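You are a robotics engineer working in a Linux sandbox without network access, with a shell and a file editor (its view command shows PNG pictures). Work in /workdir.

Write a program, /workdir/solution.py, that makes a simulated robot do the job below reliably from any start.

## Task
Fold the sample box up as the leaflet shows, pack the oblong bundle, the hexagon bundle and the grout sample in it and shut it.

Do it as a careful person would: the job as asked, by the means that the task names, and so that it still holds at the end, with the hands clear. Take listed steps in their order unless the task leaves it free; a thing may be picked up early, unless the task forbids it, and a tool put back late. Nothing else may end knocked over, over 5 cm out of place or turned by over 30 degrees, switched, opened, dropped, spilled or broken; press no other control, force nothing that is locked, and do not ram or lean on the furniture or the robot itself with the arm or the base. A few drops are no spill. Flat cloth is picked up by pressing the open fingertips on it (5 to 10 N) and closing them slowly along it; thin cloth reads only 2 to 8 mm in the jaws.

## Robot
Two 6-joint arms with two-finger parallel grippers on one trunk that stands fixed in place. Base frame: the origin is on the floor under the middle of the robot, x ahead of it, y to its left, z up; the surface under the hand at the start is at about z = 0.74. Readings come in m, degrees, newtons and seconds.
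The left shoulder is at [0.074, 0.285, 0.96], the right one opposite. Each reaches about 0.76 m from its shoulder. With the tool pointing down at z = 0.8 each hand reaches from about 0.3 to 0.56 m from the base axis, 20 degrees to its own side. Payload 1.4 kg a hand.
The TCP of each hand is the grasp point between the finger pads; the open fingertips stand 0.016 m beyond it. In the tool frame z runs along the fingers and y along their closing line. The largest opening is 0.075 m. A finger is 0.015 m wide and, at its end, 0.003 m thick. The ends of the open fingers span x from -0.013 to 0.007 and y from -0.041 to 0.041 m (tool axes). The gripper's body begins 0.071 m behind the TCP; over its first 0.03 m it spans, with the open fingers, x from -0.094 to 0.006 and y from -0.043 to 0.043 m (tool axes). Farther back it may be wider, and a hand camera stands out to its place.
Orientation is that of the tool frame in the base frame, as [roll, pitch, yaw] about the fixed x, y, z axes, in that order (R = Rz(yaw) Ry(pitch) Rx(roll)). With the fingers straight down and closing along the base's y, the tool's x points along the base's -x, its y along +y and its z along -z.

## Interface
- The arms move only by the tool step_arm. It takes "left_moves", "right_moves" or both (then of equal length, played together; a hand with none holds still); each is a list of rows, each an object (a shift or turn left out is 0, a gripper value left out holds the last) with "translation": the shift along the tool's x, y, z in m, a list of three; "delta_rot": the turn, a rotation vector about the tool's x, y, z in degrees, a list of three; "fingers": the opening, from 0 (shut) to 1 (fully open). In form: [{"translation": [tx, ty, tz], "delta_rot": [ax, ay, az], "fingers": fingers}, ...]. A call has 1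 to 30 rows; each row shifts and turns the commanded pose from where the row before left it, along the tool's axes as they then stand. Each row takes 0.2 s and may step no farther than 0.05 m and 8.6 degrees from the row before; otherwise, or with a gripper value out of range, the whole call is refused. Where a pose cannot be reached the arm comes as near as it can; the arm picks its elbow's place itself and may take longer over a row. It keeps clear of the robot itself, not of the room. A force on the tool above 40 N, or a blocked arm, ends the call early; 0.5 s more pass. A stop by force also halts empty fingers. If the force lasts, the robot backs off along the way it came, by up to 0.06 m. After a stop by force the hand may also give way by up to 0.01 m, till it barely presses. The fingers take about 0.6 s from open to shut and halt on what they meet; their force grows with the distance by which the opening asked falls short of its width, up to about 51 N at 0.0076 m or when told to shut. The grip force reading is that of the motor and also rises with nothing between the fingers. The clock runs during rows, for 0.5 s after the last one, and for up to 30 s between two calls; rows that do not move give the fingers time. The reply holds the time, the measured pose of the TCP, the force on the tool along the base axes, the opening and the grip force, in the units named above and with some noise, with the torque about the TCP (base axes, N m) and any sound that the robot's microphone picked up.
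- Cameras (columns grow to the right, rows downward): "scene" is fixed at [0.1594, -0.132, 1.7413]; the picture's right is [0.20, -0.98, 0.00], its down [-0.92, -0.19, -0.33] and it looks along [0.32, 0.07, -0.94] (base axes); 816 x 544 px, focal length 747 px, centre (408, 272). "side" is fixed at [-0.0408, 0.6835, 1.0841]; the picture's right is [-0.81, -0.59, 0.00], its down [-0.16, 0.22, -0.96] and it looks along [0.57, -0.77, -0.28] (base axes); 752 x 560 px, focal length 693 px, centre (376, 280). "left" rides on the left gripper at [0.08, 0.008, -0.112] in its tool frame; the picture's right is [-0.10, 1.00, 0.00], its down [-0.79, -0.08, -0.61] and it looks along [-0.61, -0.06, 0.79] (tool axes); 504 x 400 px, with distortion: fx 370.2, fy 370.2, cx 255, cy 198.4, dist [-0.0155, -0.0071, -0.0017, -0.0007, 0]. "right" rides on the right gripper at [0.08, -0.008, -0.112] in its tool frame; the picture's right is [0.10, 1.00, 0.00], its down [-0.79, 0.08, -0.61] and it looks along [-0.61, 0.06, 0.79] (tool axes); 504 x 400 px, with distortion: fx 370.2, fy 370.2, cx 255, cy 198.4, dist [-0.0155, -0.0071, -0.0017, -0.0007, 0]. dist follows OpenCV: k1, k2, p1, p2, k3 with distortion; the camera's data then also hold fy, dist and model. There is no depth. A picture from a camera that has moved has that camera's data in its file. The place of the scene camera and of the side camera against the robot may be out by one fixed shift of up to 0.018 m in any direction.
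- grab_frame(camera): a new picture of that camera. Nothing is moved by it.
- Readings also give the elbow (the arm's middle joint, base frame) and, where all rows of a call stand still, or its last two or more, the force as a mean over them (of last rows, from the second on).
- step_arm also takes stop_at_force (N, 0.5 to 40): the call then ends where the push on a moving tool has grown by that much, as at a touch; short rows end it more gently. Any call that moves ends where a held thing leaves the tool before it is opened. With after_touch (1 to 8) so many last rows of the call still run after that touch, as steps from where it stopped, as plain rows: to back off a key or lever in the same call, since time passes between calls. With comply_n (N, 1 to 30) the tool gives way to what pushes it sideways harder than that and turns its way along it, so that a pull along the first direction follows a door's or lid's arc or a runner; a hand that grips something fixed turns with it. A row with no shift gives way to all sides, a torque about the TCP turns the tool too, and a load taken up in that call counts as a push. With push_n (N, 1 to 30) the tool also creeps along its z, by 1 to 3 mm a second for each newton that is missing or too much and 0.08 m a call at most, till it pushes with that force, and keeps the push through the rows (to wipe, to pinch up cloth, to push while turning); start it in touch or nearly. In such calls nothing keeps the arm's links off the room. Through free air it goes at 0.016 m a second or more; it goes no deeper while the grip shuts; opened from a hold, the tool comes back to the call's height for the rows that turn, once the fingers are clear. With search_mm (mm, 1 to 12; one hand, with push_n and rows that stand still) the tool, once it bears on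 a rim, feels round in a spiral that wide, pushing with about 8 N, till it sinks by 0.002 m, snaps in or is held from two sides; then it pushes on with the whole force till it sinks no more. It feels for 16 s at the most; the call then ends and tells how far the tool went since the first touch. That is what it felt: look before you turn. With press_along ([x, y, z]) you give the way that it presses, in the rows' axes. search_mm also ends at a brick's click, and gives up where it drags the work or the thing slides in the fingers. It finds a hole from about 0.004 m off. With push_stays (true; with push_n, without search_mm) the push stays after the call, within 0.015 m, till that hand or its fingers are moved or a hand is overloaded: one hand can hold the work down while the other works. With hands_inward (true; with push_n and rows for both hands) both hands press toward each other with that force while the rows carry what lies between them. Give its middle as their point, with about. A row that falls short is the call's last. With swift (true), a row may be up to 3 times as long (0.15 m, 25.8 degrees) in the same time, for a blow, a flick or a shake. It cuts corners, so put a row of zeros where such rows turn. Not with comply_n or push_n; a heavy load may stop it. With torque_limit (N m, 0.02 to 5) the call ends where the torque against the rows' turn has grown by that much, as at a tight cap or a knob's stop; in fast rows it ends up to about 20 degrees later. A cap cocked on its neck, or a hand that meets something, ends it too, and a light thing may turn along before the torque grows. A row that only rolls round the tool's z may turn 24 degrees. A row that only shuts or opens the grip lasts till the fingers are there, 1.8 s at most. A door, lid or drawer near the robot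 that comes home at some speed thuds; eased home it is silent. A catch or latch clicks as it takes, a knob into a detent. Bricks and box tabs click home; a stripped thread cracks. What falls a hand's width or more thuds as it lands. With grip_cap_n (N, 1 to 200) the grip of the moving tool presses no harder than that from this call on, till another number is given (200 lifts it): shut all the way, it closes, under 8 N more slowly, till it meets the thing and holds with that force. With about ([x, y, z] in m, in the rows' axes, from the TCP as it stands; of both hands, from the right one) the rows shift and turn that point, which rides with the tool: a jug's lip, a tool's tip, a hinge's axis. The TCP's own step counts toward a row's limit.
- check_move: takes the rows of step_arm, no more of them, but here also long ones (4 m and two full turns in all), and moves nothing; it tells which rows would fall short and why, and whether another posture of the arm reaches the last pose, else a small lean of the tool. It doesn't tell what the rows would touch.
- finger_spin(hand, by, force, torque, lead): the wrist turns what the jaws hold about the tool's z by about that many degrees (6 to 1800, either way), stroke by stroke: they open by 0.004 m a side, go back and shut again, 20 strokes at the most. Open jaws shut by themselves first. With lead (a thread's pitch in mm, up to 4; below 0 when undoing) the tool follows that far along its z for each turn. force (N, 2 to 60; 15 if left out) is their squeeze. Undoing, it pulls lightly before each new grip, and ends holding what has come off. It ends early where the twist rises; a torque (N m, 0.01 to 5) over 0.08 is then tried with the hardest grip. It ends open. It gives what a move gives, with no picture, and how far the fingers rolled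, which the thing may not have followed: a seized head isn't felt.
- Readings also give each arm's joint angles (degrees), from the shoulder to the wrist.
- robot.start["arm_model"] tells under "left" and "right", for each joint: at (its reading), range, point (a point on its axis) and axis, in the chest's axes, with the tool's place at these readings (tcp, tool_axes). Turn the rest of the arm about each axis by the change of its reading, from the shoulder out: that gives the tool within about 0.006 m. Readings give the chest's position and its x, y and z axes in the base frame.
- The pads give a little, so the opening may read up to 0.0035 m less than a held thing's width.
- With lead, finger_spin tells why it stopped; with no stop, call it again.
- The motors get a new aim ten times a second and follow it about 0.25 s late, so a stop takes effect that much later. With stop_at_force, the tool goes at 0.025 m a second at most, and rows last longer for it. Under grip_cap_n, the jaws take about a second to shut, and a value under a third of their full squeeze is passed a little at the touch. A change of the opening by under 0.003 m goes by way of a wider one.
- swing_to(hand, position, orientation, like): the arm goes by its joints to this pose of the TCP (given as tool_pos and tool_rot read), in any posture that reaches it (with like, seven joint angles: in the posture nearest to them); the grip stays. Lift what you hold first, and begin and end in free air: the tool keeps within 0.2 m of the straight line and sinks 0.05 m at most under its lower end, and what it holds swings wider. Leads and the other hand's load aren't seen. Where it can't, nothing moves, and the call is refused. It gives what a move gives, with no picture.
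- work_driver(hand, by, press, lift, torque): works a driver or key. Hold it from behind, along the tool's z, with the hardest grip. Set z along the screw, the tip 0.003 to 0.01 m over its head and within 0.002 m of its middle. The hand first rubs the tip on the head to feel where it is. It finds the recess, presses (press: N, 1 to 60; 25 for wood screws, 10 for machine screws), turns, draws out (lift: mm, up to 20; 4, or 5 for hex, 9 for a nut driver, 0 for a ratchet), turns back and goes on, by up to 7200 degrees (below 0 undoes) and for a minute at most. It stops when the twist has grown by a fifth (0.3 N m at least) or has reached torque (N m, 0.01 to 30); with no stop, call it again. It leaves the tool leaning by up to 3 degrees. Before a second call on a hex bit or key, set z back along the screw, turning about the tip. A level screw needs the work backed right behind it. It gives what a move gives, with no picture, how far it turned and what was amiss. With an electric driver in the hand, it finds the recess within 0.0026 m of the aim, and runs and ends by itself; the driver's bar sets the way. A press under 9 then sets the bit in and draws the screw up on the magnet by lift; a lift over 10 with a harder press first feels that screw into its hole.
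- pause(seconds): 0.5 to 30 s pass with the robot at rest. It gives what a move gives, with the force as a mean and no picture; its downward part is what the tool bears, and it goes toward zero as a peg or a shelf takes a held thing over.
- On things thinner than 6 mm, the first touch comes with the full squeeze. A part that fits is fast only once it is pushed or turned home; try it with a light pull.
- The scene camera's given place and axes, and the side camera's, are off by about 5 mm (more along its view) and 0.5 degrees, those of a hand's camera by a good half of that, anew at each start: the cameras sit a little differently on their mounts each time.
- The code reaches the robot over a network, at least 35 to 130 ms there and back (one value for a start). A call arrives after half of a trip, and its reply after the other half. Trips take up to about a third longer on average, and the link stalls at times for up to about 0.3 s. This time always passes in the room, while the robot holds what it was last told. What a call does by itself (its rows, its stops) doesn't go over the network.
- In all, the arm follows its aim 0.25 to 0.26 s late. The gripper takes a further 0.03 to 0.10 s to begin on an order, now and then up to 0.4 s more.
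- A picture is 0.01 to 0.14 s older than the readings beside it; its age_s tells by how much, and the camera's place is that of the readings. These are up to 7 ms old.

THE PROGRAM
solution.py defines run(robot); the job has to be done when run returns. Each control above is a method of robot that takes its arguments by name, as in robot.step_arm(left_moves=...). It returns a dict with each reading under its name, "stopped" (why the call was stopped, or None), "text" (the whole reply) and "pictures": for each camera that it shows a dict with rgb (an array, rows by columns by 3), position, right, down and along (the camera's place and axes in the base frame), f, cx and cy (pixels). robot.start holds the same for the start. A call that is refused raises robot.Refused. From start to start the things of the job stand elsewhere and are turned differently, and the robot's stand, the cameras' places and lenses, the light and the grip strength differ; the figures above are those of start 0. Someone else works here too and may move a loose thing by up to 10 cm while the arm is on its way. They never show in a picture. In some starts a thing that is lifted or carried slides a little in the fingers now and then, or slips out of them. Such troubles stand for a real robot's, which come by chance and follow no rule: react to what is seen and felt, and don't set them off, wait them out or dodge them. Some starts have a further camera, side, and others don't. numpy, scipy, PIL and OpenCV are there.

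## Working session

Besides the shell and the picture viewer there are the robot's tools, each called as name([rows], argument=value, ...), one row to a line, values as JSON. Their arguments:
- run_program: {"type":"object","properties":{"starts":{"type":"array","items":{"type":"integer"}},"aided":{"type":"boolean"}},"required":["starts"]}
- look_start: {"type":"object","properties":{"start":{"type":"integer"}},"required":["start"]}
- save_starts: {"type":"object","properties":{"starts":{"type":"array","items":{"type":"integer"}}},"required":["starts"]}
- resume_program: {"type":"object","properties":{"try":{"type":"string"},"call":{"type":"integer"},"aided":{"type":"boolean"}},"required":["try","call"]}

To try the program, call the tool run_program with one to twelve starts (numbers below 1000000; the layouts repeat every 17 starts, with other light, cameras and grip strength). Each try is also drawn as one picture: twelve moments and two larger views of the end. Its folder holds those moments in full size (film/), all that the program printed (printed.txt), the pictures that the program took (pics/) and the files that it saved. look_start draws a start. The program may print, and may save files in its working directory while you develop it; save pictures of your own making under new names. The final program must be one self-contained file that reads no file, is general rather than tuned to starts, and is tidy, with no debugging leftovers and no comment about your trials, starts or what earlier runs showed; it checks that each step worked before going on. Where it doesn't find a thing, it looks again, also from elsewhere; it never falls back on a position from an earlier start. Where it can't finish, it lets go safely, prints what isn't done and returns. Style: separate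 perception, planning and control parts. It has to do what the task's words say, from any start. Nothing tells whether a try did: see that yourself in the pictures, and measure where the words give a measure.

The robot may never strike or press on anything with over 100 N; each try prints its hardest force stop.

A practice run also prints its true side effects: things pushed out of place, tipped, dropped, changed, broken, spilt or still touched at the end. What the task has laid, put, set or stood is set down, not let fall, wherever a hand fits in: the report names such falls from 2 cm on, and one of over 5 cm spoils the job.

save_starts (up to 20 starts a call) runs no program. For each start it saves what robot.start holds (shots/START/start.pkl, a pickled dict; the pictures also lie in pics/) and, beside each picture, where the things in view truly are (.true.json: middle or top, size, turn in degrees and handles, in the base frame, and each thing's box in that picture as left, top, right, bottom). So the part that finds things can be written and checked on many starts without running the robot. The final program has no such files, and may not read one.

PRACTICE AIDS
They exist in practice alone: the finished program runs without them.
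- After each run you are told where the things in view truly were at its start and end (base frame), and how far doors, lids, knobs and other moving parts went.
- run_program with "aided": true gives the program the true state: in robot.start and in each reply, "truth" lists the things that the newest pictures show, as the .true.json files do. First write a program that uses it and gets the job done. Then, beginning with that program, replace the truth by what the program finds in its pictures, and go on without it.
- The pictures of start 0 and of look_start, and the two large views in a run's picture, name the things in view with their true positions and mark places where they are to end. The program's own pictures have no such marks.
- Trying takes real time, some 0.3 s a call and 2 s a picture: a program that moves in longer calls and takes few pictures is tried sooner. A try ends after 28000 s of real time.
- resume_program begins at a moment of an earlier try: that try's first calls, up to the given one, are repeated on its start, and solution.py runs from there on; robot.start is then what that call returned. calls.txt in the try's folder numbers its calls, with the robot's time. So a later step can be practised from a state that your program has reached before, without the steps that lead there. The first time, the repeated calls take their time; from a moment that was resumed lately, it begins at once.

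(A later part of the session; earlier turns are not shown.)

```bash
cd /workdir; cat dev/ctl.py dev/job.py
```

```text
# ----------------------------------------------------------------------------- control

FRICTION_LAG = np.array([0.3, 0.8, 0.6, 0.6, 0.5, 0.5])


def as_row(change, fingers):
    return {"translation": change[:3, 3].tolist(), "delta_rot": rotvec(change[:3, :3]).tolist(), "fingers": fingers}


class Step:
    """A true pose for the tool, the force it is to exert there (at a point given in tool axes) and its opening."""

    def __init__(self, tool, force=(0, 0, 0), at=(0, 0, TIP), fingers=None):
        self.tool, self.force, self.at, self.fingers = tool, np.array(force, float), np.array(at, float), fingers

    def rows_to(self, other, speed):
        way = np.linalg.norm(other.tool[:3, 3] - self.tool[:3, 3])
        angle = np.linalg.norm(rotvec(self.tool[:3, :3].T @ other.tool[:3, :3]))
        way = max(way, 0 if None in (self.fingers, other.fingers) else abs(self.fingers - other.fingers) * OPEN / 2)
        return max(way / (0.2 * speed), angle / min(8.0, 2.5 + 40 * speed), np.linalg.norm(other.force - self.force) / 5, 1)

    def toward(self, other, share):
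        mix = lambda a, b: a + (b - a) * share
        fingers = other.fingers if None in (self.fingers, other.fingers) else mix(self.fingers, other.fingers)
        return Step(blend(self.tool, other.tool, share), mix(self.force, other.force), mix(self.at, other.at), fingers)


class Hand:
    """One arm: turns true poses into commands, making up for its joints' offsets, friction and softness."""

    def __init__(self, name, arm, reading):
        self.name, self.arm = name, arm
        self.read(reading)
        self.command, self.aimed, self.way = self.reading, self.joints, np.zeros(6)
        self.lag = np.array([-FRICTION_LAG, FRICTION_LAG])
        self.trim = np.zeros(6)
        self.last, self.asked = None, 1.0

    def read(self, reply):
        angles = Rot.from_euler("xyz", reply[self.name + "_tool_rot"], degrees=True)
        self.reading = pose(angles.as_matrix(), reply[self.name + "_tool_pos"])
        self.joints = self.arm.inverse(self.reading)[0][0]
        self.width, self.force = reply[self.name + "_width"], np.array(reply[self.name + "_force"])

    def load(self, joints, step):
        """The joints' deflection (degrees) that exerts the step's force."""
        points, axes = self.arm.axes(joints)
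        return np.cross(axes, apply(step.tool, step.at) - points) @ step.force / STIFFNESS

    def force_for(self, shift):
        """The force that would bend the arm so far at the last step's point."""
        points, axes = self.arm.axes(self.joints)
        levers = np.cross(axes, apply(self.last.tool, self.last.at) - points)
        return np.linalg.solve(levers.T / np.degrees(STIFFNESS) @ levers + 0.0003 * np.eye(3), shift)

    def row(self, step, error):
        true = self.arm.inverse(step.tool)[0][0]
        joints = true - error
        change = joints - self.aimed
        self.way = np.clip(self.way + change / 0.15, -1, 1)
        self.trim *= np.exp(-np.abs(change) / 3)
        self.aimed, self.last = joints, step
        lead = self.lag[0] + (self.lag[1] - self.lag[0]) * (self.way + 1) / 2
        limits = self.arm.range
        goal = np.clip(joints + lead + self.trim + self.load(true, step), limits[:, 0] + 0.3, limits[:, 1] - 0.3)
        return self.arm.forward(goal)


class Rig:
    """The robot with what it believes: moves both arms along true poses and takes pictures."""

    def __init__(self, robot):
        self.robot, start = robot, robot.start
        chest = pose(np.array(start["chest axes"]).T, start["chest position"])
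        self.hands = {h: Hand(h, Arm(start["arm_model"][h], chest), start) for h in HANDS}
        self.casts = {name: View(name, picture).cast() for name, picture in start["pictures"].items()}
        mounts = {h: inv(self.hands[h].reading) @ View(h, start["pictures"][h]).given for h in HANDS}
        self.belief = Belief({h: self.hands[h].arm for h in HANDS}, mounts)
        self.clicks = 0

    def tool(self, name):
        hand = self.hands[name]
        return hand.arm.forward(hand.joints + self.belief.joint_error(name))

    def view(self, camera, picture=None):
        picture = picture or self.robot.grab_frame(camera=camera)["pictures"][camera]
        view = View(camera, picture, cast=self.casts[camera])
        if camera in HANDS:
            view.joints = self.hands[camera].arm.inverse(view.given @ inv(self.belief.mounts[camera]))[0][0]
        return view

    def _fill(self, ways, speed):
        """Steps at the rows' pace, blended between the given ones; a shorter way waits at its end."""
        before = {name: self.hands[name].last or Step(self.tool(name)) for name in ways}
        steps = {name: [] for name in ways}
        for k in range(max(map(len, ways.values()))):
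            after = {name: way[min(k, len(way) - 1)] for name, way in ways.items()}
            count = int(np.ceil(max(before[name].rows_to(after[name], speed) for name in ways) - 1e-6))
            for name in ways:
                steps[name] += [before[name].toward(after[name], (i + 1) / count) for i in range(count)]
            before = after
        return steps

    def move(self, speed=0.15, options=None, **ways):
        """Move one hand or both through their steps. Tells why the move was stopped, if it was."""
        steps = self._fill({name: [s if isinstance(s, Step) else Step(s) for s in (way if isinstance(way, list) else [way])]
                            for name, way in ways.items()}, speed)
        goals, before = {}, {name: self.hands[name].joints for name in steps}
        for name, way in steps.items():
            hand, error = self.hands[name], self.belief.joint_error(name)
            goals[name] = [(hand.row(step, error), step.fingers) for step in way]
        stop = self._send(goals, options or {})
        for name in steps:
            self.belief.arm_moved(name, float(np.exp(-np.abs(self.hands[name].joints - before[name]).max() / 40)))
        return stop

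    def _send(self, goals, options):
        rows = {name: [] for name in goals}
        for goal in zip(*goals.values()):
            deltas = [inv(self.hands[name].command) @ T for name, (T, _) in zip(goals, goal)]
            parts = int(max(max(np.linalg.norm(D[:3, 3]) / 0.049, np.linalg.norm(rotvec(D[:3, :3])) / 8.5) for D in deltas)) + 1
            for name, (T, fingers) in zip(goals, goal):
                hand = self.hands[name]
                origin = hand.command
                if fingers is not None and (abs(fingers - hand.asked) * OPEN > 0.0031 or fingers in (0, 1)):
                    hand.asked = float(0 if fingers < 0.042 else 1 if fingers > 0.958 else fingers)
                for i in range(parts):
                    target = blend(origin, T, (i + 1) / parts)
                    D, hand.command = inv(hand.command) @ target, target
                    rows[name].append(as_row(D, hand.asked))
        for first in range(0, len(next(iter(rows.values()))), 30):
            reply = self.robot.step_arm(**{n + "_moves": r[first:first + 30] for n, r in rows.items()}, **options)
            self.note(reply)
            if reply["stopped"] or "out of reach" in reply["text"]:
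                for name in goals:
                    self.forget_command(name)
                return reply["stopped"] or "out of reach"
        return None

    def objects_to(self, ways):
        """Whether the robot would cut these ways short to keep clear of itself."""
        rows = {}
        for name, way in ways.items():
            hand, picks = self.hands[name], np.unique(np.linspace(0, len(way) - 1, 28).astype(int))
            joints = hand.arm.inverse(np.array(way)[picks])[0] - self.belief.joint_error(name)
            poses = [hand.command] + [hand.arm.forward(q) for q in joints]
            rows[name + "_moves"] = [as_row(inv(A) @ B, hand.asked) for A, B in zip(poses, poses[1:])]
        try:
            return "fall short" in self.robot.check_move(**rows)["text"]
        except self.robot.Refused:
            return True

    def wait(self, seconds):
        self.note(self.robot.pause(seconds=seconds))

    def note(self, reply):
        self.clicks += sum(line.count("click") for line in reply["text"].splitlines() if line.startswith("heard"))
        for hand in self.hands.values():
            hand.read(reply)

    def forget_command(self, name):
        hand = self.hands[name]
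        hand.command, hand.aimed, hand.way, hand.last = hand.reading, hand.joints, np.zeros(6), None
        hand.trim = np.zeros(6)

    def learn_friction(self, name):
        """After a free move: what each joint still lacks tells its friction in the direction it came from."""
        hand = self.hands[name]
        lack = np.clip(hand.aimed - hand.joints + hand.trim, -0.6, 0.6)
        hand.lag += 0.3 * lack * np.array([hand.way < -0.99, hand.way > 0.99])
        hand.trim -= 0.3 * lack * (np.abs(hand.way) > 0.99)

    def miss(self, name, point=(0, 0, TIP)):
        return apply(self.hands[name].last.tool, point) - apply(self.tool(name), point)

    def settle(self, *names, within=0.0015, tries=3):
        """Nudge the joints that rest off their aim until the fingertips are where they were sent."""
        for _ in range(tries):
            goals = {}
            for name in names:
                if np.linalg.norm(self.miss(name)) > within:
                    hand, error = self.hands[name], self.belief.joint_error(name)
                    hand.row(hand.last, error)
                    lack = hand.aimed - hand.joints
                    lack = np.clip(lack, -1, 1) * (np.abs(lack) > 0.08)
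                    same = np.sign(lack) * hand.way > 0.5
                    hand.trim += np.where(same, lack, 0.3 * lack)
                    hand.way = np.where(same | (lack == 0), hand.way, np.clip(hand.way + 1.4 * np.sign(lack), -1, 1))
                    goals[name] = [(hand.row(hand.last, error), None)]
            if not goals:
                return
            self._send(goals, {})


# ----------------------------------------------------------------------------- the job

class Trouble(Exception):
    """A piece of work went wrong; the hands are to back off before anything else is tried."""


NONE = np.zeros(3)


def other(hand):
    return HANDS[hand == "left"]


class Job:
    def __init__(self, robot):
        self.rig = Rig(robot)
        self.belief, self.random = self.rig.belief, np.random.default_rng(1)
        self.eye = np.array(robot.start["pictures"]["scene"]["position"])
        self.things, self.table, self.leaflet = {}, None, None

    def scene(self):
        return Scene(self.belief.arms, self.eye, self.table, self.leaflet, dict(self.things), self.belief.box(),
                     self.belief.angles())

    # -- moving

    def step(self, tool, force=NONE, width=None, at=(0, 0, TIP)):
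        """A step given in the box frame."""
        box = self.belief.box()
        return Step(box @ tool, box[:3, :3] @ force, at, None if width is None else width / OPEN)

    def move(self, speed, options=None, **ways):
        stop = self.rig.move(speed, options, **ways)
        if stop:
            raise Trouble("a move was stopped: " + stop)

    def travel(self, widths, **goals):
        """Take the hands through free air to these poses in the base frame, with these openings."""
        now = {h: self.rig.tool(h) for h in HANDS}
        opened = {h: max(widths.get(h, 0), self.rig.hands[h].width) for h in HANDS}
        ways = next((ways for ways in plan_travel(self.scene(), now, goals, opened, self.random) if not self.rig.objects_to(ways)), None)
        if ways is None:
            raise Trouble("no free way")
        self.move(0.22, **{h: [Step(T, fingers=widths[h] / OPEN if h in widths else None) for T in way]
                           for h, way in ways.items()})
        for hand in goals:
            self.rig.learn_friction(hand)

    def go_alone(self, option, width, target):
        """One hand goes to where its work begins; the other gets out of the way and watches."""
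        idle, box = other(option.hand), self.belief.box()
        watch = plan_watch(self.scene(), idle, self.belief.mount(idle), apply(box, target), self.rig.tool(idle), option.balls)
        if watch is None:
            raise Trouble("no place for the idle hand")
        self.travel({option.hand: width}, **{option.hand: box @ option.keys[0], idle: watch})
        self.look(idle, option.hand)

    def back_off(self, *hands):
        """Ease off and rise straight up."""
        ways = {}
        for hand in hands:
            tool = self.rig.tool(hand)
            width = self.rig.hands[hand].width
            ways[hand] = [Step(tool, fingers=min(width / OPEN + 0.35, 1) if width > 0.002 else None)] * 3 + [Step(raised(tool, max(0.025, TABLE + HOVER - apply(tool, [0, 0, TIP])[2])))]
        self.rig.move(0.12, **ways)

    # -- folding

    def lift(self, crease, seconds):
        """Stand across the crease, nip the flat panel's cut edge and roll it up, so that a finger fits under it."""
        fold, option = FOLDS[crease], plan_lift(self.scene(), crease)
        self.report("lift " + crease, 0, option, None)
        if option is None:
            raise Trouble("no way to lift the " + crease)
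        hand, level = option.hand, turn(np.cross(fold.outward, Z), 3) @ option.keys[1][:3, :3]
        inner = np.array([0, -np.sign(level[:, 1] @ fold.outward) * OPEN / 2, TIP])

        def stand(roll, width, press=0.0, up=0.0, asked=None, spread=0.0):
            tool = straddling(level, fold.outward, option.made_of + up * Z, roll, width)
            return self.step(tool, -press * Z, asked, inner * [1, width / OPEN * (1 - 2 * spread), 1])

        self.go_alone(option, OPEN, fold.edge)
        self.move(0.12, **{hand: stand(-3, OPEN, up=0.012)})
        self.look(hand)
        self.rig.move(0.12, **{hand: stand(-3, OPEN, up=0.012)})
        self.rig.settle(hand)
        self.move(0.03, **{hand: [stand(-3, OPEN, up=-0.003), stand(-3, OPEN, NIP["press"], spread=0.2)]})
        self.check("down")
        self.move(0.03, {"grip_cap_n": NIP["cap"]}, **{hand: [stand(-3, 0.069, NIP["press"], asked=0.048, spread=0.2)] * 6})
        self.check("nipped")
        self.move(NIP["speed"], **{hand: stand(fold.roll, 0.066, NIP["press"])})
        self.check("rolled")
        if seconds:
            self.rig.wait(seconds)
            self.check("held")
        self.move(0.1, {"grip_cap_n": 200}, **{hand: [stand(fold.roll, 0.066, 10, asked=OPEN), stand(fold.roll, OPEN),
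                                                       stand(10, OPEN, up=0.07)]})
        self.belief.loosen("box", [4, 4, 1])
        self.look(hand, other(hand))

    def start_up(self, crease):
        """Lift a flat panel till its edge stays high enough."""
        for tries in range(4, -1, -1):
            if FOLDS[crease].corner(self.belief.angles(), 0.0)[2] > 0.0115:
                return
            if not tries:
                raise Trouble("the " + crease + " did not come up")
            self.lift(crease, 3)

    def take_hold(self, worker, holder, width=0.0, press=True):
        box = self.belief.box()
        self.travel({worker.hand: width, holder.hand: 0.0}, **{option.hand: box @ option.keys[0] for option in (worker, holder)})
        self.look(worker.hand, holder.hand)
        down = holder.keys[1]
        self.move(0.12, **{holder.hand: self.step(raised(down, 0.012)), worker.hand: self.step(worker.keys[0])})
        self.move(0.04, **{holder.hand: [self.step(raised(down, -0.003)), self.step(down, -HOLD_PRESS * Z)] if press else
                           [self.step(down), self.step(holder.keys[2])]})

    def stroke(self, speed, worker, holder, steps, options=None):
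        """The worker goes through these steps; the holder bears most of their sideways push."""
        ways = {worker.hand: steps}
        if holder:
            held = self.rig.hands[holder.hand].last
            ways[holder.hand] = [Step(held.tool, step.force * [-0.75, -0.75, 0] + held.force[2] * Z) for step in steps]
        for _ in range(4):
            stop = self.rig.move(speed, options, **ways)
            if not stop:
                return
            if "left the tool" not in stop and "force on the tool" not in stop:
                break
            ways = {hand: way[-1:] for hand, way in ways.items()}
        raise Trouble("a move was stopped: " + stop)

    def drive(self, worker, holder, steps, along, stride=0.012, most=13.0, extra=NONE):
        """Work along the steps stride by stride, adding to their force whatever keeps the hand on its way."""
        hand, along = worker.hand, self.belief.box()[:3, :3] @ along
        points = np.array([apply(step.tool, step.at) for step in steps])
        moves = np.diff(points, axis=0)
        way = np.r_[0, np.cumsum(np.linalg.norm(moves, axis=1) + 1e-5)]
        goal, off, stays = 0.0, 0.0, 0
        for _ in range(int(2.5 * way[-1] / stride) + 6):
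            goal = min(goal + max(stride - 1.5 * max(off - 0.003, 0), 0), way[-1])
            i = min(np.searchsorted(way, goal, "right") - 1, len(moves) - 1)
            step = steps[i].toward(steps[i + 1], (goal - way[i]) / (way[i + 1] - way[i]))
            step.force = step.force + extra
            if np.linalg.norm(step.force) > most:
                if goal > 0.85 * way[-1]:
                    break
                raise Trouble("the card does not give")
            self.stroke(0.06, worker, holder, [step])
            miss = self.rig.miss(hand, step.at)
            miss -= along * np.clip(miss @ along, -0.01, 0.01)
            off, stays = np.linalg.norm(miss), stays + (goal == way[-1])
            self.trace(goal, way[-1], off, step, hand)
            if stays and off < 0.002 + 0.001 * stays:
                break
            extra = extra + 0.7 * self.rig.hands[hand].force_for(miss * max(1 - 0.0015 / off, 0))
            aside = extra - unit(moves[i] + 1e-9) * (unit(moves[i] + 1e-9) @ extra)
            extra = extra - aside * max(1 - 2.5 / (np.linalg.norm(aside) + 1e-9), 0)
        return self.rig.hands[hand].last, extra

    def come_beside(self, worker, holder, first, away):
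        """Bring the worker down a little away from its first step, gently where the table is near."""
        outside = shifted(first.tool, self.belief.box()[:3, :3] @ away)
        self.stroke(0.12, worker, holder, [Step(raised(outside, 0.014))])
        self.stroke(0.03, worker, holder, [Step(outside)])
        self.check("outside")
        self.stroke(0.05, worker, holder, [first])

    def sweep(self, fold, worker, holder, now, over, seconds, most):
        """Push the panel round to this angle, keep it there a while, and ease it back. Tells the angles it is left at."""
        axes, place, start = worker.keys[1][None, :3, :3], np.array([worker.made_of]), now[fold.crease]
        depth = min(fold.depth, fold.corner(now, 0.0)[2] - 0.001)
        states = fold.states(now, over, int((over - start) / 9) + 2)
        steps = [self.step(tool_poses(axes, fold.tips(axes, state, place, depth))[0], fold.push(state, start, fold.ramp(axes)[0]))
                 for state in states]
        steps[0].force = self.belief.box()[:3, :3] @ (-2.0 * fold.outward - 0.5 * Z)
        self.come_beside(worker, holder, steps[0], 0.01 * fold.outward)
        last, _ = self.drive(worker, holder, steps, fold.along, most=most)
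        self.check("over")
        if seconds:
            self.rig.wait(seconds)
        rest = max(start, 0.58 * over - 7)
        eased = [i for i in range(len(states) - 2, -1, -1) if states[i + 1][fold.crease] > rest - 7]
        self.stroke(0.08, worker, holder, [Step(steps[i].tool, unit(steps[i].force + 1e-9) * np.linalg.norm(last.force) *
                                                0.8 * (i - eased[-1]) / len(eased)) for i in eased])
        return {**now, fold.crease: rest}

    def let_go(self, worker, holder):
        self.back_off(worker.hand)
        self.back_off(holder.hand)
        self.belief.loosen("box", [3, 3, 1])
        self.look(worker.hand, holder.hand)

    def fold(self, crease, over, seconds, most=11.5):
        fold = FOLDS[crease]
        self.start_up(crease)
        now = self.belief.angles()
        cost, worker, holder = plan_fold(self.scene(), crease, fold.states(now, over, 5))
        self.report(crease, cost, worker, holder)
        if worker is None:
            raise Trouble("no way to reach the " + crease)
        self.take_hold(worker, holder)
        if fold.corner(now, 0.0)[2] < fold.depth + 0.004 and over > 90:
            now = self.sweep(fold, worker, holder, now, 62, 0, most)
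        self.sweep(fold, worker, holder, now, over, seconds, most)
        self.let_go(worker, holder)

    def turn_ear(self, ear):
        """Pinch an ear, turn it as far as the wrist goes, and leave its side upright."""
        for goal in (150, 125, 100, 75):
            cost, worker, holder, lead = plan_ear(self.scene(), ear, goal)
            if cost < 4:
                break
        self.report(ear + " %d lead %d" % (goal, lead), cost, worker, holder)
        if worker is None:
            raise Trouble("no way to reach the " + ear)
        self.take_hold(worker, holder, ear_jaws(lead))
        (axes, spot), first = worker.made_of, self.belief.angle(ear) + lead
        self.shut_on(worker)
        held = lambda state, moment=0.0: self.step(pinching(axes, panel_frames(state)[ear], spot), moment * panel_frames(state)[ear][:3, 2])
        self.stroke(0.12, worker, holder, [held(state, 1.0) for state in ear_states(ear, first, goal, 12)[1:]])
        self.check("turned")
        self.rig.wait(2)
        rest = {ear: 0.6 * goal - 5, PANELS[ear][0]: 91}
        self.stroke(0.12, worker, holder, [held({**rest, ear: (goal + rest[ear]) / 2}), held(rest)])
        self.check("back")
        self.open_off(worker.hand)
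        self.let_go(worker, holder)

    def lift_lid(self):
        """Pinch the flap and lift the lid by it, till the back wall's crease stays bent."""
        cost, worker, holder = plan_lid_lift(self.scene())
        self.report("lid lift", cost, worker, holder)
        if worker is None:
            raise Trouble("no way to lift the lid")
        self.take_hold(worker, holder, JAWS)
        (axes, spot), states = worker.made_of, lifting_states(self.belief.angles(), 9)
        self.shut_on(worker)
        steps = [self.step(pinching(axes, panel_frames(state)["flap"], spot), 1.2 * panel_frames(state)["lid"][:3, 2]) for state in states]
        self.stroke(0.1, worker, holder, steps[1:])
        self.check("lifted")
        self.rig.wait(2)
        self.stroke(0.1, worker, holder, [Step(step.tool) for step in steps[-2:2:-1]])
        self.open_off(worker.hand)
        self.let_go(worker, holder)

    def shut(self):
        """Push the lid over and press it home."""
        fold, (cost, worker, holder) = FOLDS["back"], plan_shut(self.scene())
        self.report("shut", cost, worker, holder)
        if worker is None:
            raise Trouble("no way to shut the lid")
        self.take_hold(worker, holder, press=False)
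        axes, place, now = worker.keys[1][None, :3, :3], np.array([worker.made_of]), self.belief.angles()
        steps = [self.step(tool_poses(axes, fold.tips(axes, state, place, fold.depth))[0], fold.push(state, now["back"], 90))
                 for state in shutting_states(now, 6)]
        self.come_beside(worker, holder, steps[0], 0.012 * fold.outward)
        last, _ = self.drive(worker, holder, steps, X, 0.015, 12)
        self.check("over")
        for press in (8, 16):
            self.stroke(0.05, worker, holder, [Step(steps[-1].tool, self.belief.box()[:3, :3] @ [0, -1.5, -press])] * 4)
            self.check("pressed")
        self.rig.wait(8)
        self.let_go(worker, holder)

    def slide(self, goal):
        """Take the box by a standing wall and slide it to this pose."""
        option = plan_slide(self.scene(), goal)
        self.report("slide", 0, option, None)
        if option is None:
            raise Trouble("no way to slide the box")
        self.go_alone(option, JAWS, option.keys[1][:3, 3])
        self.shut_on(option)
        box, hand = self.belief.box(), option.hand
        held = inv(box) @ self.rig.hands[hand].last.tool
        self.move(0.08, **{hand: [blend(box, goal, share) @ held for share in np.linspace(0, 1, 9)[1:]]})
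        self.belief.get("box")[:] += [*(1000 * (goal - box)[:2, 3]), rotvec(goal[:3, :3] @ box[:3, :3].T)[2]]
        self.open_off(hand)
        self.belief.loosen("box", [5, 5, 2])
        self.look(hand, other(hand))

    def shut_on(self, option):
        """Come down over a standing panel with the jaws ajar and shut them on it."""
        hand, (above, around, held) = option.hand, option.keys[:3]
        self.move(0.08, **{hand: [self.step(above), self.step(around)]})
        self.rig.settle(hand, within=0.002)
        self.move(0.05, {"grip_cap_n": 30}, **{hand: [self.step(around, width=self.rig.hands[hand].width)] + [self.step(held, width=0.0)] * 4})
        self.check("pinched")

    def open_off(self, hand, back=0.04):
        last = self.rig.hands[hand].last
        opened = Step(last.tool, fingers=0.022 / OPEN)
        self.move(0.1, {"grip_cap_n": 200}, **{hand: [Step(last.tool), opened, opened, opened, Step(last.tool @ pose(p=-back * Z))]})

    def roll_front(self):
        """Press the inner wall over the ears, and nip it down against the front wall till its tabs click."""
        cost, worker, holder = plan_roll(self.scene())
        self.report("roll", cost, worker, holder)
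        if worker is None:
            raise Trouble("no way to reach the front wall")
        level, place = worker.made_of
        stations = roll_stations(level[None], np.array([place]), self.belief.angles())
        self.take_hold(worker, holder, stations[0][1])
        steps = [self.step(tools[0], force, width, (0, np.sign(level[1, 1]) * width / 2, TIP))
                 for tools, width, force, _ in stations]
        self.come_beside(worker, holder, steps[0], -0.012 * FOLDS["front"].normal(self.belief.angles()))
        self.drive(worker, holder, steps[:-3], X, 0.009, 13)
        self.check("tucked")
        hand, end = self.rig.hands[worker.hand], steps[-1]

        def grip(roll, width, press=2.0, up=0.0):
            rolled = about(apply(end.tool, [0, 0, TIP]), self.belief.box()[:3, 0], roll) @ end.tool
            return Step(raised(rolled, up), -press * Z, fingers=width / OPEN)

        self.stroke(0.08, worker, holder, [grip(0, 0, 0)] * 3)
        self.check("squeezed")
        for _ in range(3):
            if hand.width < 0.0105:
                break
            self.stroke(0.05, worker, holder, [grip(-12, 0, 0), grip(2, 0, 0), grip(2, 0, 0)])
            self.check("rocked")
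        for cap, press in ((16, 22), (9, 16), (22, 30)):
            self.stroke(0.05, worker, holder, [grip(0, 0, 0)] * 7, {"grip_cap_n": cap})
            self.check("capped")
            self.stroke(0.05, worker, holder, [grip(0, 0, press)] * 3)
            self.check("wiped")
            self.stroke(0.05, worker, holder, [grip(0, 0, 0)] * 2)
            if self.rig.clicks >= 2:
                break
        self.stroke(0.08, worker, holder, [grip(0, 0.03, 0)] * 4, {"grip_cap_n": 200})
        self.check("open")
        self.let_go(worker, holder)
```

```bash
cd /workdir; sed -n 276,301p dev/plan.py; cat dev/e17.py dev/devj.py dev/devh.py dev/off.py dev/map1.py dev/mk.sh dev/lg.sh
```

```text
    """Ways for the workers' other hand to press the box onto the table at one of these places."""
    hands = [hand for hand in HANDS if any(worker.hand != hand for worker in workers)]
    spots = at_height(spots, CARD)
    spots = spots[scene.on_table(apply(scene.box, spots)) > 0.02]
    axes, tips = np.repeat(HOLDS, len(spots), 0), np.tile(spots, (len(HOLDS), 1))
    lowest = np.repeat(np.einsum("nj,mj->nm", HOLDS[:, 2], SHUT_FINGERS).min(1), len(spots))
    down = tool_poses(axes, tips - lowest[:, None] * Z)
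    keys = np.stack([raised(down, HOVER)] + [down] * len(states), 1)
    checks = [(0, None, ())] + [(0, angles, ("table",)) for angles in states]
    found = options(scene, keys, checks, (tilt_of(axes) / 45) ** 2, tips, hands, count=90, tried=320, press=HOLD_PRESS)
    for option in found:
        option.balls = option.balls[:2 * len(option.balls) // len(checks)]
    return found


def straddling(axes, outward, inner_tips, roll, width):
    """Open hands across a crease, rolled inward about the fingertip that stands inside it."""
    axes = turn(np.cross(outward, Z), roll) @ axes
    inner = -np.sign(axes[..., 1] @ outward)[..., None] * axes[..., 1] * width / 2 + TIP * axes[..., 2]
    return tool_poses(axes, inner_tips + 0.0062 * np.abs(axes[..., 2:, 0]) * Z - inner, (0, 0, 0))


def across(along):
    """Tool axes that close across a level crease, leaning along it by various angles."""
    return np.array([aim(-Z, s * along) @ turn(Y, pitch) for s in (-1, 1) for pitch in range(-35, 36, 7)])

def at(x,y,yaw): return pose(turn(Z,yaw),[x,y,TABLE])
def rest(j,tag=''): print('REST',tag,j.spy.n,j.spy.r['time_s'],{short(k):round(v) for k,v in j.belief.angles().items() if abs(v)>2});j.look('scene')
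def run(robot):
    j=Dev(robot);k=int(os.getcwd().split('start')[-1])//17;A=j.belief.angle
    for c in ('near','far'):
        for _ in range(3):
            if A(c)<83.5: j.attempt(j.fold,c,162,10,18)
        rest(j)
    j.attempt(j.slide,at(.375,.02,0))
    for c in ('near front ear','far front ear','near back ear','far back ear'):
        for _ in range(2):
            if A(c.split()[0])>60 and A(c)<68: j.attempt(j.turn_ear,c)
    rest(j)
    if min(A(c) for c in('near front ear','far front ear'))<65: return
    for _ in range(2):
        if A('front')<25: j.attempt(j.fold,'front',72,0)
    rest(j)
    for _ in range(2):
        if A('front')+A('top')+A('inner')<250: j.attempt(j.roll_front)
    rest(j)
    for c,p in (('far wing',(.35,-.04,8)),('near wing',(.405,-.05,0)),('flap',None)):
        if p: j.attempt(j.slide,at(*p))
        for _ in range(2):
            if A(c)<86: j.attempt(j.fold,c,172 if c=='flap' else (160,168)[k%2],8)
        rest(j)
    if min(A(c) for c in('near wing','far wing','flap'))<70: return
    j.attempt(j.slide,at(.40,-.05,0))
    j.attempt(j.lift_lid);rest(j)
    j.attempt(j.fold,'back',92,8);rest(j)
    if A('inner')>80 and A('front')>80:
        j.watch=('back','lid','flap','near wing','far wing')
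        for _ in range(2):
            if A('lid')<80 or A('back')<80: j.attempt(j.shut);rest(j)

def say(o):
    if o is None: return '-'
    R=o.keys[1][:3,:3];return f"{o.hand[0]} c={o.cost:.2f} at={np.round(np.array(o.made_of[1] if isinstance(o.made_of,tuple) else o.made_of)*1000)} tilt={tilt_of(R):.0f} az={np.degrees(np.arctan2(-R[1,2],-R[0,2])):.0f} x={np.degrees(np.arctan2(R[1,0],R[0,0])):.0f}"
import os,glob
short=lambda c:''.join(w[0] for w in c.split()) if ' ' in c else c
class Dev(Job):
    def __init__(s,robot,resume=None):
        spy=Spy(robot)
        if resume:
            d=pickle.load(open(glob.glob('/workdir/runs/'+resume+'.pkl')[0],'rb'));spy.start=d['start']
        Job.__init__(s,spy);s.spy=spy
        if resume:
            s.belief.mean,s.belief.cov=d['belief'];spy.n,spy.T=d['spy'];s.__dict__.update(d['job'])
            for h,H in s.rig.hands.items():
                H.__dict__.update(d['hands'][h]);H.read(robot.start)
                if H.last is not None: H.last=Step(**H.last)
        else: s.begin()
    def save(s):
        hands={h:{k:(v.__dict__ if k=='last' and v is not None else v) for k,v in H.__dict__.items() if k!='arm'} for h,H in s.rig.hands.items()}
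        pickle.dump(dict(start=s.spy.start,belief=(s.belief.mean,s.belief.cov),spy=(s.spy.n,s.spy.T),hands=hands,job={k:getattr(s,k) for k in('things','table','leaflet')}),open(f'ck{s.spy.n}.pkl','wb'));print('CKPT',s.spy.n)
    def begin(s):
        rig,b=s.rig,s.belief;V=[rig.view(c,s.spy.start['pictures'][c]) for c in('scene','left','right')]
        at,sc=find_blank(b,V[0]);b.reset('box',at,[15,15,2]);fit_box(b,V[0])
        for v in V[1:]: fit_fingers(b,v,OPEN);fit_box(b,v)
        s.table,s.leaflet=find_site(b,V)[:2];s.cheat_things()
    def cheat_things(s): s.things={k:pose(turn(Z,s.spy.T[k]['yaw']),s.spy.T[k]['centre']) for k in ITEMS if k in s.spy.T}
    def look(s,*c): look(s.rig,*c);s.cheat_things()
    quiet=('down','nipped','rolled','held','outside')
    def check(s,tag):
        if tag in s.quiet: return
        T={}
        for h in HANDS: s.rig.view(h);T.update(s.spy.fresh)
        t=T.get('sample box',{});print('  CHECK',tag,t.get('centre'),t.get('yaw'),' '.join(f"{short(k)}={t['now']:.0f}" for k,t in sorted(T.items()) if k in CREASES and abs(t['now'])>1.5),s.rig.clicks,*(f'{h[0]}: w={1000*s.rig.hands[h].width:.1f} g={s.spy.r[h+"_finger_force"]} miss={1000*s.belief.box()[:3,:3].T@s.rig.miss(h)} Fz={s.rig.hands[h].force[2]}' for h in HANDS if s.rig.hands[h].last and s.rig.tool(h)[2,3]<TABLE+.1))
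    watch=()
    def trace(s,goal,end,lag,step,h):
        if not s.watch: return
        R=s.belief.box()[:3,:3].T;n=s.spy.n;T={}
        for c in (h,other(h)):
            if all(k in T for k in s.watch): break
            s.rig.view(c);T.update(s.spy.fresh)
        I=lambda v:' '.join('%.0f'%x for x in v)
        print(f'   {n} {goal*1000:.0f}/{end*1000:.0f} at',I(1000*apply(inv(s.belief.box())@s.rig.tool(h),step.at)),'FF',R@step.force,'miss',I(1000*R@s.rig.miss(h,step.at)),'w%.0f'%(1000*s.rig.hands[h].width),'|',I(T.get(k,{}).get('now',np.nan) for k in s.watch))
    def report(s,c,cost,w,h): print('PLAN',c,'%.2f'%cost,say(w),'|',say(h))
    def attempt(s,f,*a):
        try: f(*a);s.save();return True
        except Trouble as e: print('TROUBLE',e);[s.back_off(h) for h in sorted(HANDS,key=lambda h:-s.rig.tool(h)[2,3])];s.belief.loosen('box',[8,8,2]);s.look(*HANDS);s.save()

import pickle, time
np.set_printoptions(precision=1,suppress=True,linewidth=200)
LOG=open('log.txt','w',buffering=1)
def print(*a): LOG.write(' '.join(map(str,a))+'\n')
TN={'front wall':'front','wall top':'top','inner wall':'inner','back wall':'back','lid flap':'flap','lid':'lid'}
for a,b in(('left','near'),('right','far')): TN.update({a+' side':b,a+' front ear':b+' front ear',a+' back ear':b+' back ear',a+' lid wing':b+' wing'})
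CALLS=open('calls.pkl','wb')
class Spy:
    """dev wrapper: counts calls, keeps truth and a record"""
    def __init__(s,robot):
        s.robot=robot;s.start=robot.start;s.Refused=robot.Refused;s.n=0;s.T={};s.fresh={};s.r=robot.start;s.note(robot.start);s.rig=None;s.pics=0
    def note(s,r):
        s.fresh={}
        for t in r.get('truth') or []:
            n=t['name'].replace('sample box ','');s.T[TN.get(n,n)]=t;s.fresh[TN.get(n,n)]=t
    def __getattr__(s,k):
        def f(**kw):
            r=getattr(s.robot,k)(**kw);s.n+=1
            if r.get('pictures'): s.note(r)
            if 'time_s' in r: s.r=r;pickle.dump((s.n,k,kw,{a:b for a,b in r.items() if a not in('pictures','text')}),CALLS);CALLS.flush()
            known=('time_s','tool_pos','tool_rot','force','torque','width','joint','elbow','chest','taken','stops so far')
            extra=[l for l in r['text'].split('\n') if not any(k in l.split(':')[0] for k in known)]
            if k=='check_move' and 'fall short' not in r['text']: extra=[]
            if extra or r.get('stopped'): print('  >>',s.n,extra)
            return r
        return f
def status(rig,tag='',*hands):
    B=inv(rig.belief.box())
    for h in hands or HANDS:
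        H=rig.hands[h]
        if H.last is None: continue
        print(f"{rig.robot.n} t={rig.robot.r['time_s']} {tag} {h[0]} tip",1000*apply(B@rig.tool(h),[0,0,TIP]),'miss',1000*B[:3,:3]@rig.miss(h),'dq',H.aimed-H.joints,'F',B[:3,:3]@H.force,'w %.1f'%(1000*H.width))
def overlay(belief,view,hidden=None):
    im=view.rgb.copy();o=Outline(belief,view,belief.mean,hidden)
    for p,r in zip(o.pixels,o.rim): cv2.circle(im,tuple(np.round(p).astype(int).tolist()),0,(255,0,0) if r else (0,255,0),-1)
    return im
def record(rig,view,before,ok,hidden=None):
    spy=rig.robot;b=rig.belief
    pickle.dump(dict(view={k:v for k,v in view.__dict__.items() if k in('name','joints','rgb','given','f','centre','focal','dist','size')},before=before,after=(b.mean,b.cov),truth=spy.fresh,hands={h:(H.joints,H.width,H.way) for h,H in rig.hands.items()},mounts=b.mounts),open(f'v{spy.n:03d}_{view.name}.pkl','wb'))
    cv2.imwrite(f'o{spy.n:03d}_{view.name}.jpg',overlay(b,view,hidden)[...,::-1],[cv2.IMWRITE_JPEG_QUALITY,92])
    t=spy.fresh.get('sample box')
    ang=' '.join(f"{''.join(w[0] for w in c.split()) if ' ' in c else c}={b.angle(c):.0f}"+(f"/{spy.fresh[c]['now']:.0f}" if c in spy.fresh else '') for c in CREASES if abs(b.angle(c))>1.5 or abs(spy.fresh.get(c,{}).get('now',0))>1.5)
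    print(spy.n,'LOOK',view.name,'ok' if ok else 'NO',b.get('box'),(t['centre'][:2],t['yaw'],t['tilt']) if t else '',ang)
def look(rig,*cams,cheat=True):
    for c in cams:
        v=rig.view(c);b=rig.belief
        if cheat:
            for k,t in rig.robot.fresh.items():
                if k in CREASES: b.reset(k,t['now'],0.3)
        before=(b.mean.copy(),b.cov.copy());ok=fit_box(b,v);record(rig,v,before,ok)
def lean(az,tilt):
    a,t=np.radians(az),np.radians(tilt)
    return np.array([-np.cos(a)*np.sin(t),-np.sin(a)*np.sin(t),-np.cos(t)])
def tipat(rig,p,along,xh,tip=(0,0,TIP)):
    B=rig.belief.box();R=B[:3,:3]@aim(along,xh)
    return pose(R,apply(B,p)-R@tip)
def begin(robot):
    rig=Rig(Spy(robot));b=rig.belief
    v=rig.view('scene',robot.start['pictures']['scene'])
    at,sc=find_blank(b,v);print('blank',at,sc);b.reset('box',at,[15,15,2]);print(fit_box(b,v),b.get('box'))
    for h in HANDS:
        v=rig.view(h,robot.start['pictures'][h]);print('fingers',fit_fingers(b,v,OPEN),b.get(h+' mount'));before=(b.mean.copy(),b.cov.copy());record(rig,v,before,fit_box(b,v))
    return rig

def tips(rig,h):
    T=inv(rig.belief.box())@rig.tool(h);w=rig.hands[h].width
    print('     tips',1000*apply(T,[0,w/2,TIP]),1000*apply(T,[0,-w/2,TIP]),'roll %.1f pitch %.1f'%tuple(np.degrees(np.arcsin(T[2,[1,0]]))),'err',rig.belief.joint_error(h),'grip',rig.robot.r[h+'_finger_force'])
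def close(rig,h,*more):
    b=rig.belief;b.loosen(h+' play',0.5);b.loosen('box',[1,1,.3]);look(rig,h,*more);tips(rig,h)
import sys,glob,pickle;sys.path.insert(0,'/workdir/dev')
from util import *
for f in('kin','model','shape','see','place','plan','ctl'): exec(open(f'/workdir/dev/{f}.py').read())
np.set_printoptions(precision=1,suppress=True,linewidth=200)
class R_:pass
def rig0(s):
    r=R_();r.start=start(s%17);return Rig(r)
def load(run,n,cam='*'):
    f=glob.glob(f'/workdir/runs/{run:03d}_*/v{n:03d}_{cam}.pkl')[0];d=pickle.load(open(f,'rb'));v=d['view']
    G=v['given'];view=View(v['name'],dict(rgb=v['rgb'],right=G[:3,0],down=G[:3,1],along=G[:3,2],position=G[:3,3],f=v['f'],fy=v['focal'][1],cx=v['centre'][0]+.5,cy=v['centre'][1]+.5,dist=v['dist']),v['joints'])
    return view,d
SITES=pickle.load(open('/workdir/dev/sites.pkl','rb'))
def scene0(s,at=None,free=False,**angles):
    rig=rig0(s);T=truth(s);t=T['sample box'];at=at or (*t['centre'][:2],t['yaw'])
    table,leaf=SITES[s];things={k:pose(turn(Z,T[k]['yaw']),T[k]['centre']) for k in ITEMS}
    if free: table=rectangle(0,1,-1,1);leaf=pose(p=(1.2,0,TABLE));things={}
    return Scene({h:rig.hands[h].arm for h in HANDS},np.array(rig.robot.start['pictures']['scene']['position']),table,leaf,things,pose(turn(Z,at[2]),[at[0],at[1],TABLE]),{**dict.fromkeys(CREASES,0.0),**{k.replace('_',' '):v for k,v in angles.items()}})
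def say(o):
    if o is None: return '-'
    R=o.keys[1][:3,:3];return f"{o.hand[0]} c={o.cost:.2f} at={np.round(np.array(o.made_of[1] if isinstance(o.made_of,tuple) else o.made_of)*1000)} tilt={tilt_of(R):.0f} az={np.degrees(np.arctan2(-R[1,2],-R[0,2])):.0f} x={np.degrees(np.arctan2(R[1,0],R[0,0])):.0f}"
exec(open('/workdir/dev/off.py').read())
import itertools,time
UP=dict(near=87,far=87);EARS={**UP,**{f'{a}_{b}_ear':85 for a in('near','far') for b in('front','back')}}
ROLLED={**EARS,'front':90,'top':81,'inner':98};WINGS={**ROLLED,'near_wing':98,'far_wing':98};FLAP={**WINGS,'flap':103}
def fold(c,over):
    def f(sc):
        l=plan_lift(sc,c) if sc.angles[c]<5 else None
        if sc.angles[c]<5 and l is None: return (np.inf,np.inf)
        return (l.cost if l else 0,plan_fold(sc,c,FOLDS[c].states({**sc.angles,c:max(14,sc.angles[c])},over,5))[0])
    return f
STEPS={'near':({'far':87},fold('near',162)),'far':({'near':87},fold('far',162)),
 **{f'{a} {b} ear':({**UP,f'{a}_{b}_ear':-10},(lambda e:lambda sc:(0,plan_ear(sc,e,150)[0]))(f'{a} {b} ear')) for a in('near','far') for b in('front','back')},
 'front':(EARS,fold('front',72)),'roll':({**EARS,'front':38,'top':9,'inner':10},lambda sc:(0,plan_roll(sc)[0])),
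 'near wing':(ROLLED,fold('near wing',162)),'far wing':(ROLLED,fold('far wing',162)),'flap':(WINGS,fold('flap',172)),
 'lid':(FLAP,lambda sc:(0,plan_lid_lift(sc)[0])),'back':({**FLAP,'back':16,'lid':2},fold('back',92)),'shut':({**FLAP,'back':48,'lid':5},lambda sc:(0,plan_shut(sc)[0]))}
if __name__=='__main__':
    out={};base=scene0(0,free=True)
    for name,(ang,f) in STEPS.items():
        for x,y,w in itertools.product((.31,.35,.39,.43),(-.16,-.08,0,.08),(-20,0,20,45)):
            sc=base.but(box=pose(turn(Z,w),[x,y,TABLE]),angles={**base.angles,**{k.replace('_',' '):v for k,v in ang.items()}})
            try: out[name,x,y,w]=f(sc)
            except Exception as e: print(name,x,y,w,repr(e));out[name,x,y,w]=(np.inf,np.inf)
        pickle.dump(out,open('/tmp/map1.pkl','wb'))
#!/bin/bash
cd /workdir/dev; cat kin.py model.py shape.py see.py place.py plan.py ctl.py job.py devh.py devj.py "$@" > ../solution.py; python3 -m py_compile ../solution.py
#!/bin/bash
# lg.sh run_start : compact log
grep -v ' LOOK' /workdir/runs/$1/log.txt | grep -v CKPT | sed 's/\[0\.[0-9]*, [-0-9.]*, 0\.74[12]\] [-0-9.]* //; s/ g=[0-9.]*//g; s/  */ /g; s/\[ /[/g; s/ \]/]/g' | cut -c1-${2:-170}
```

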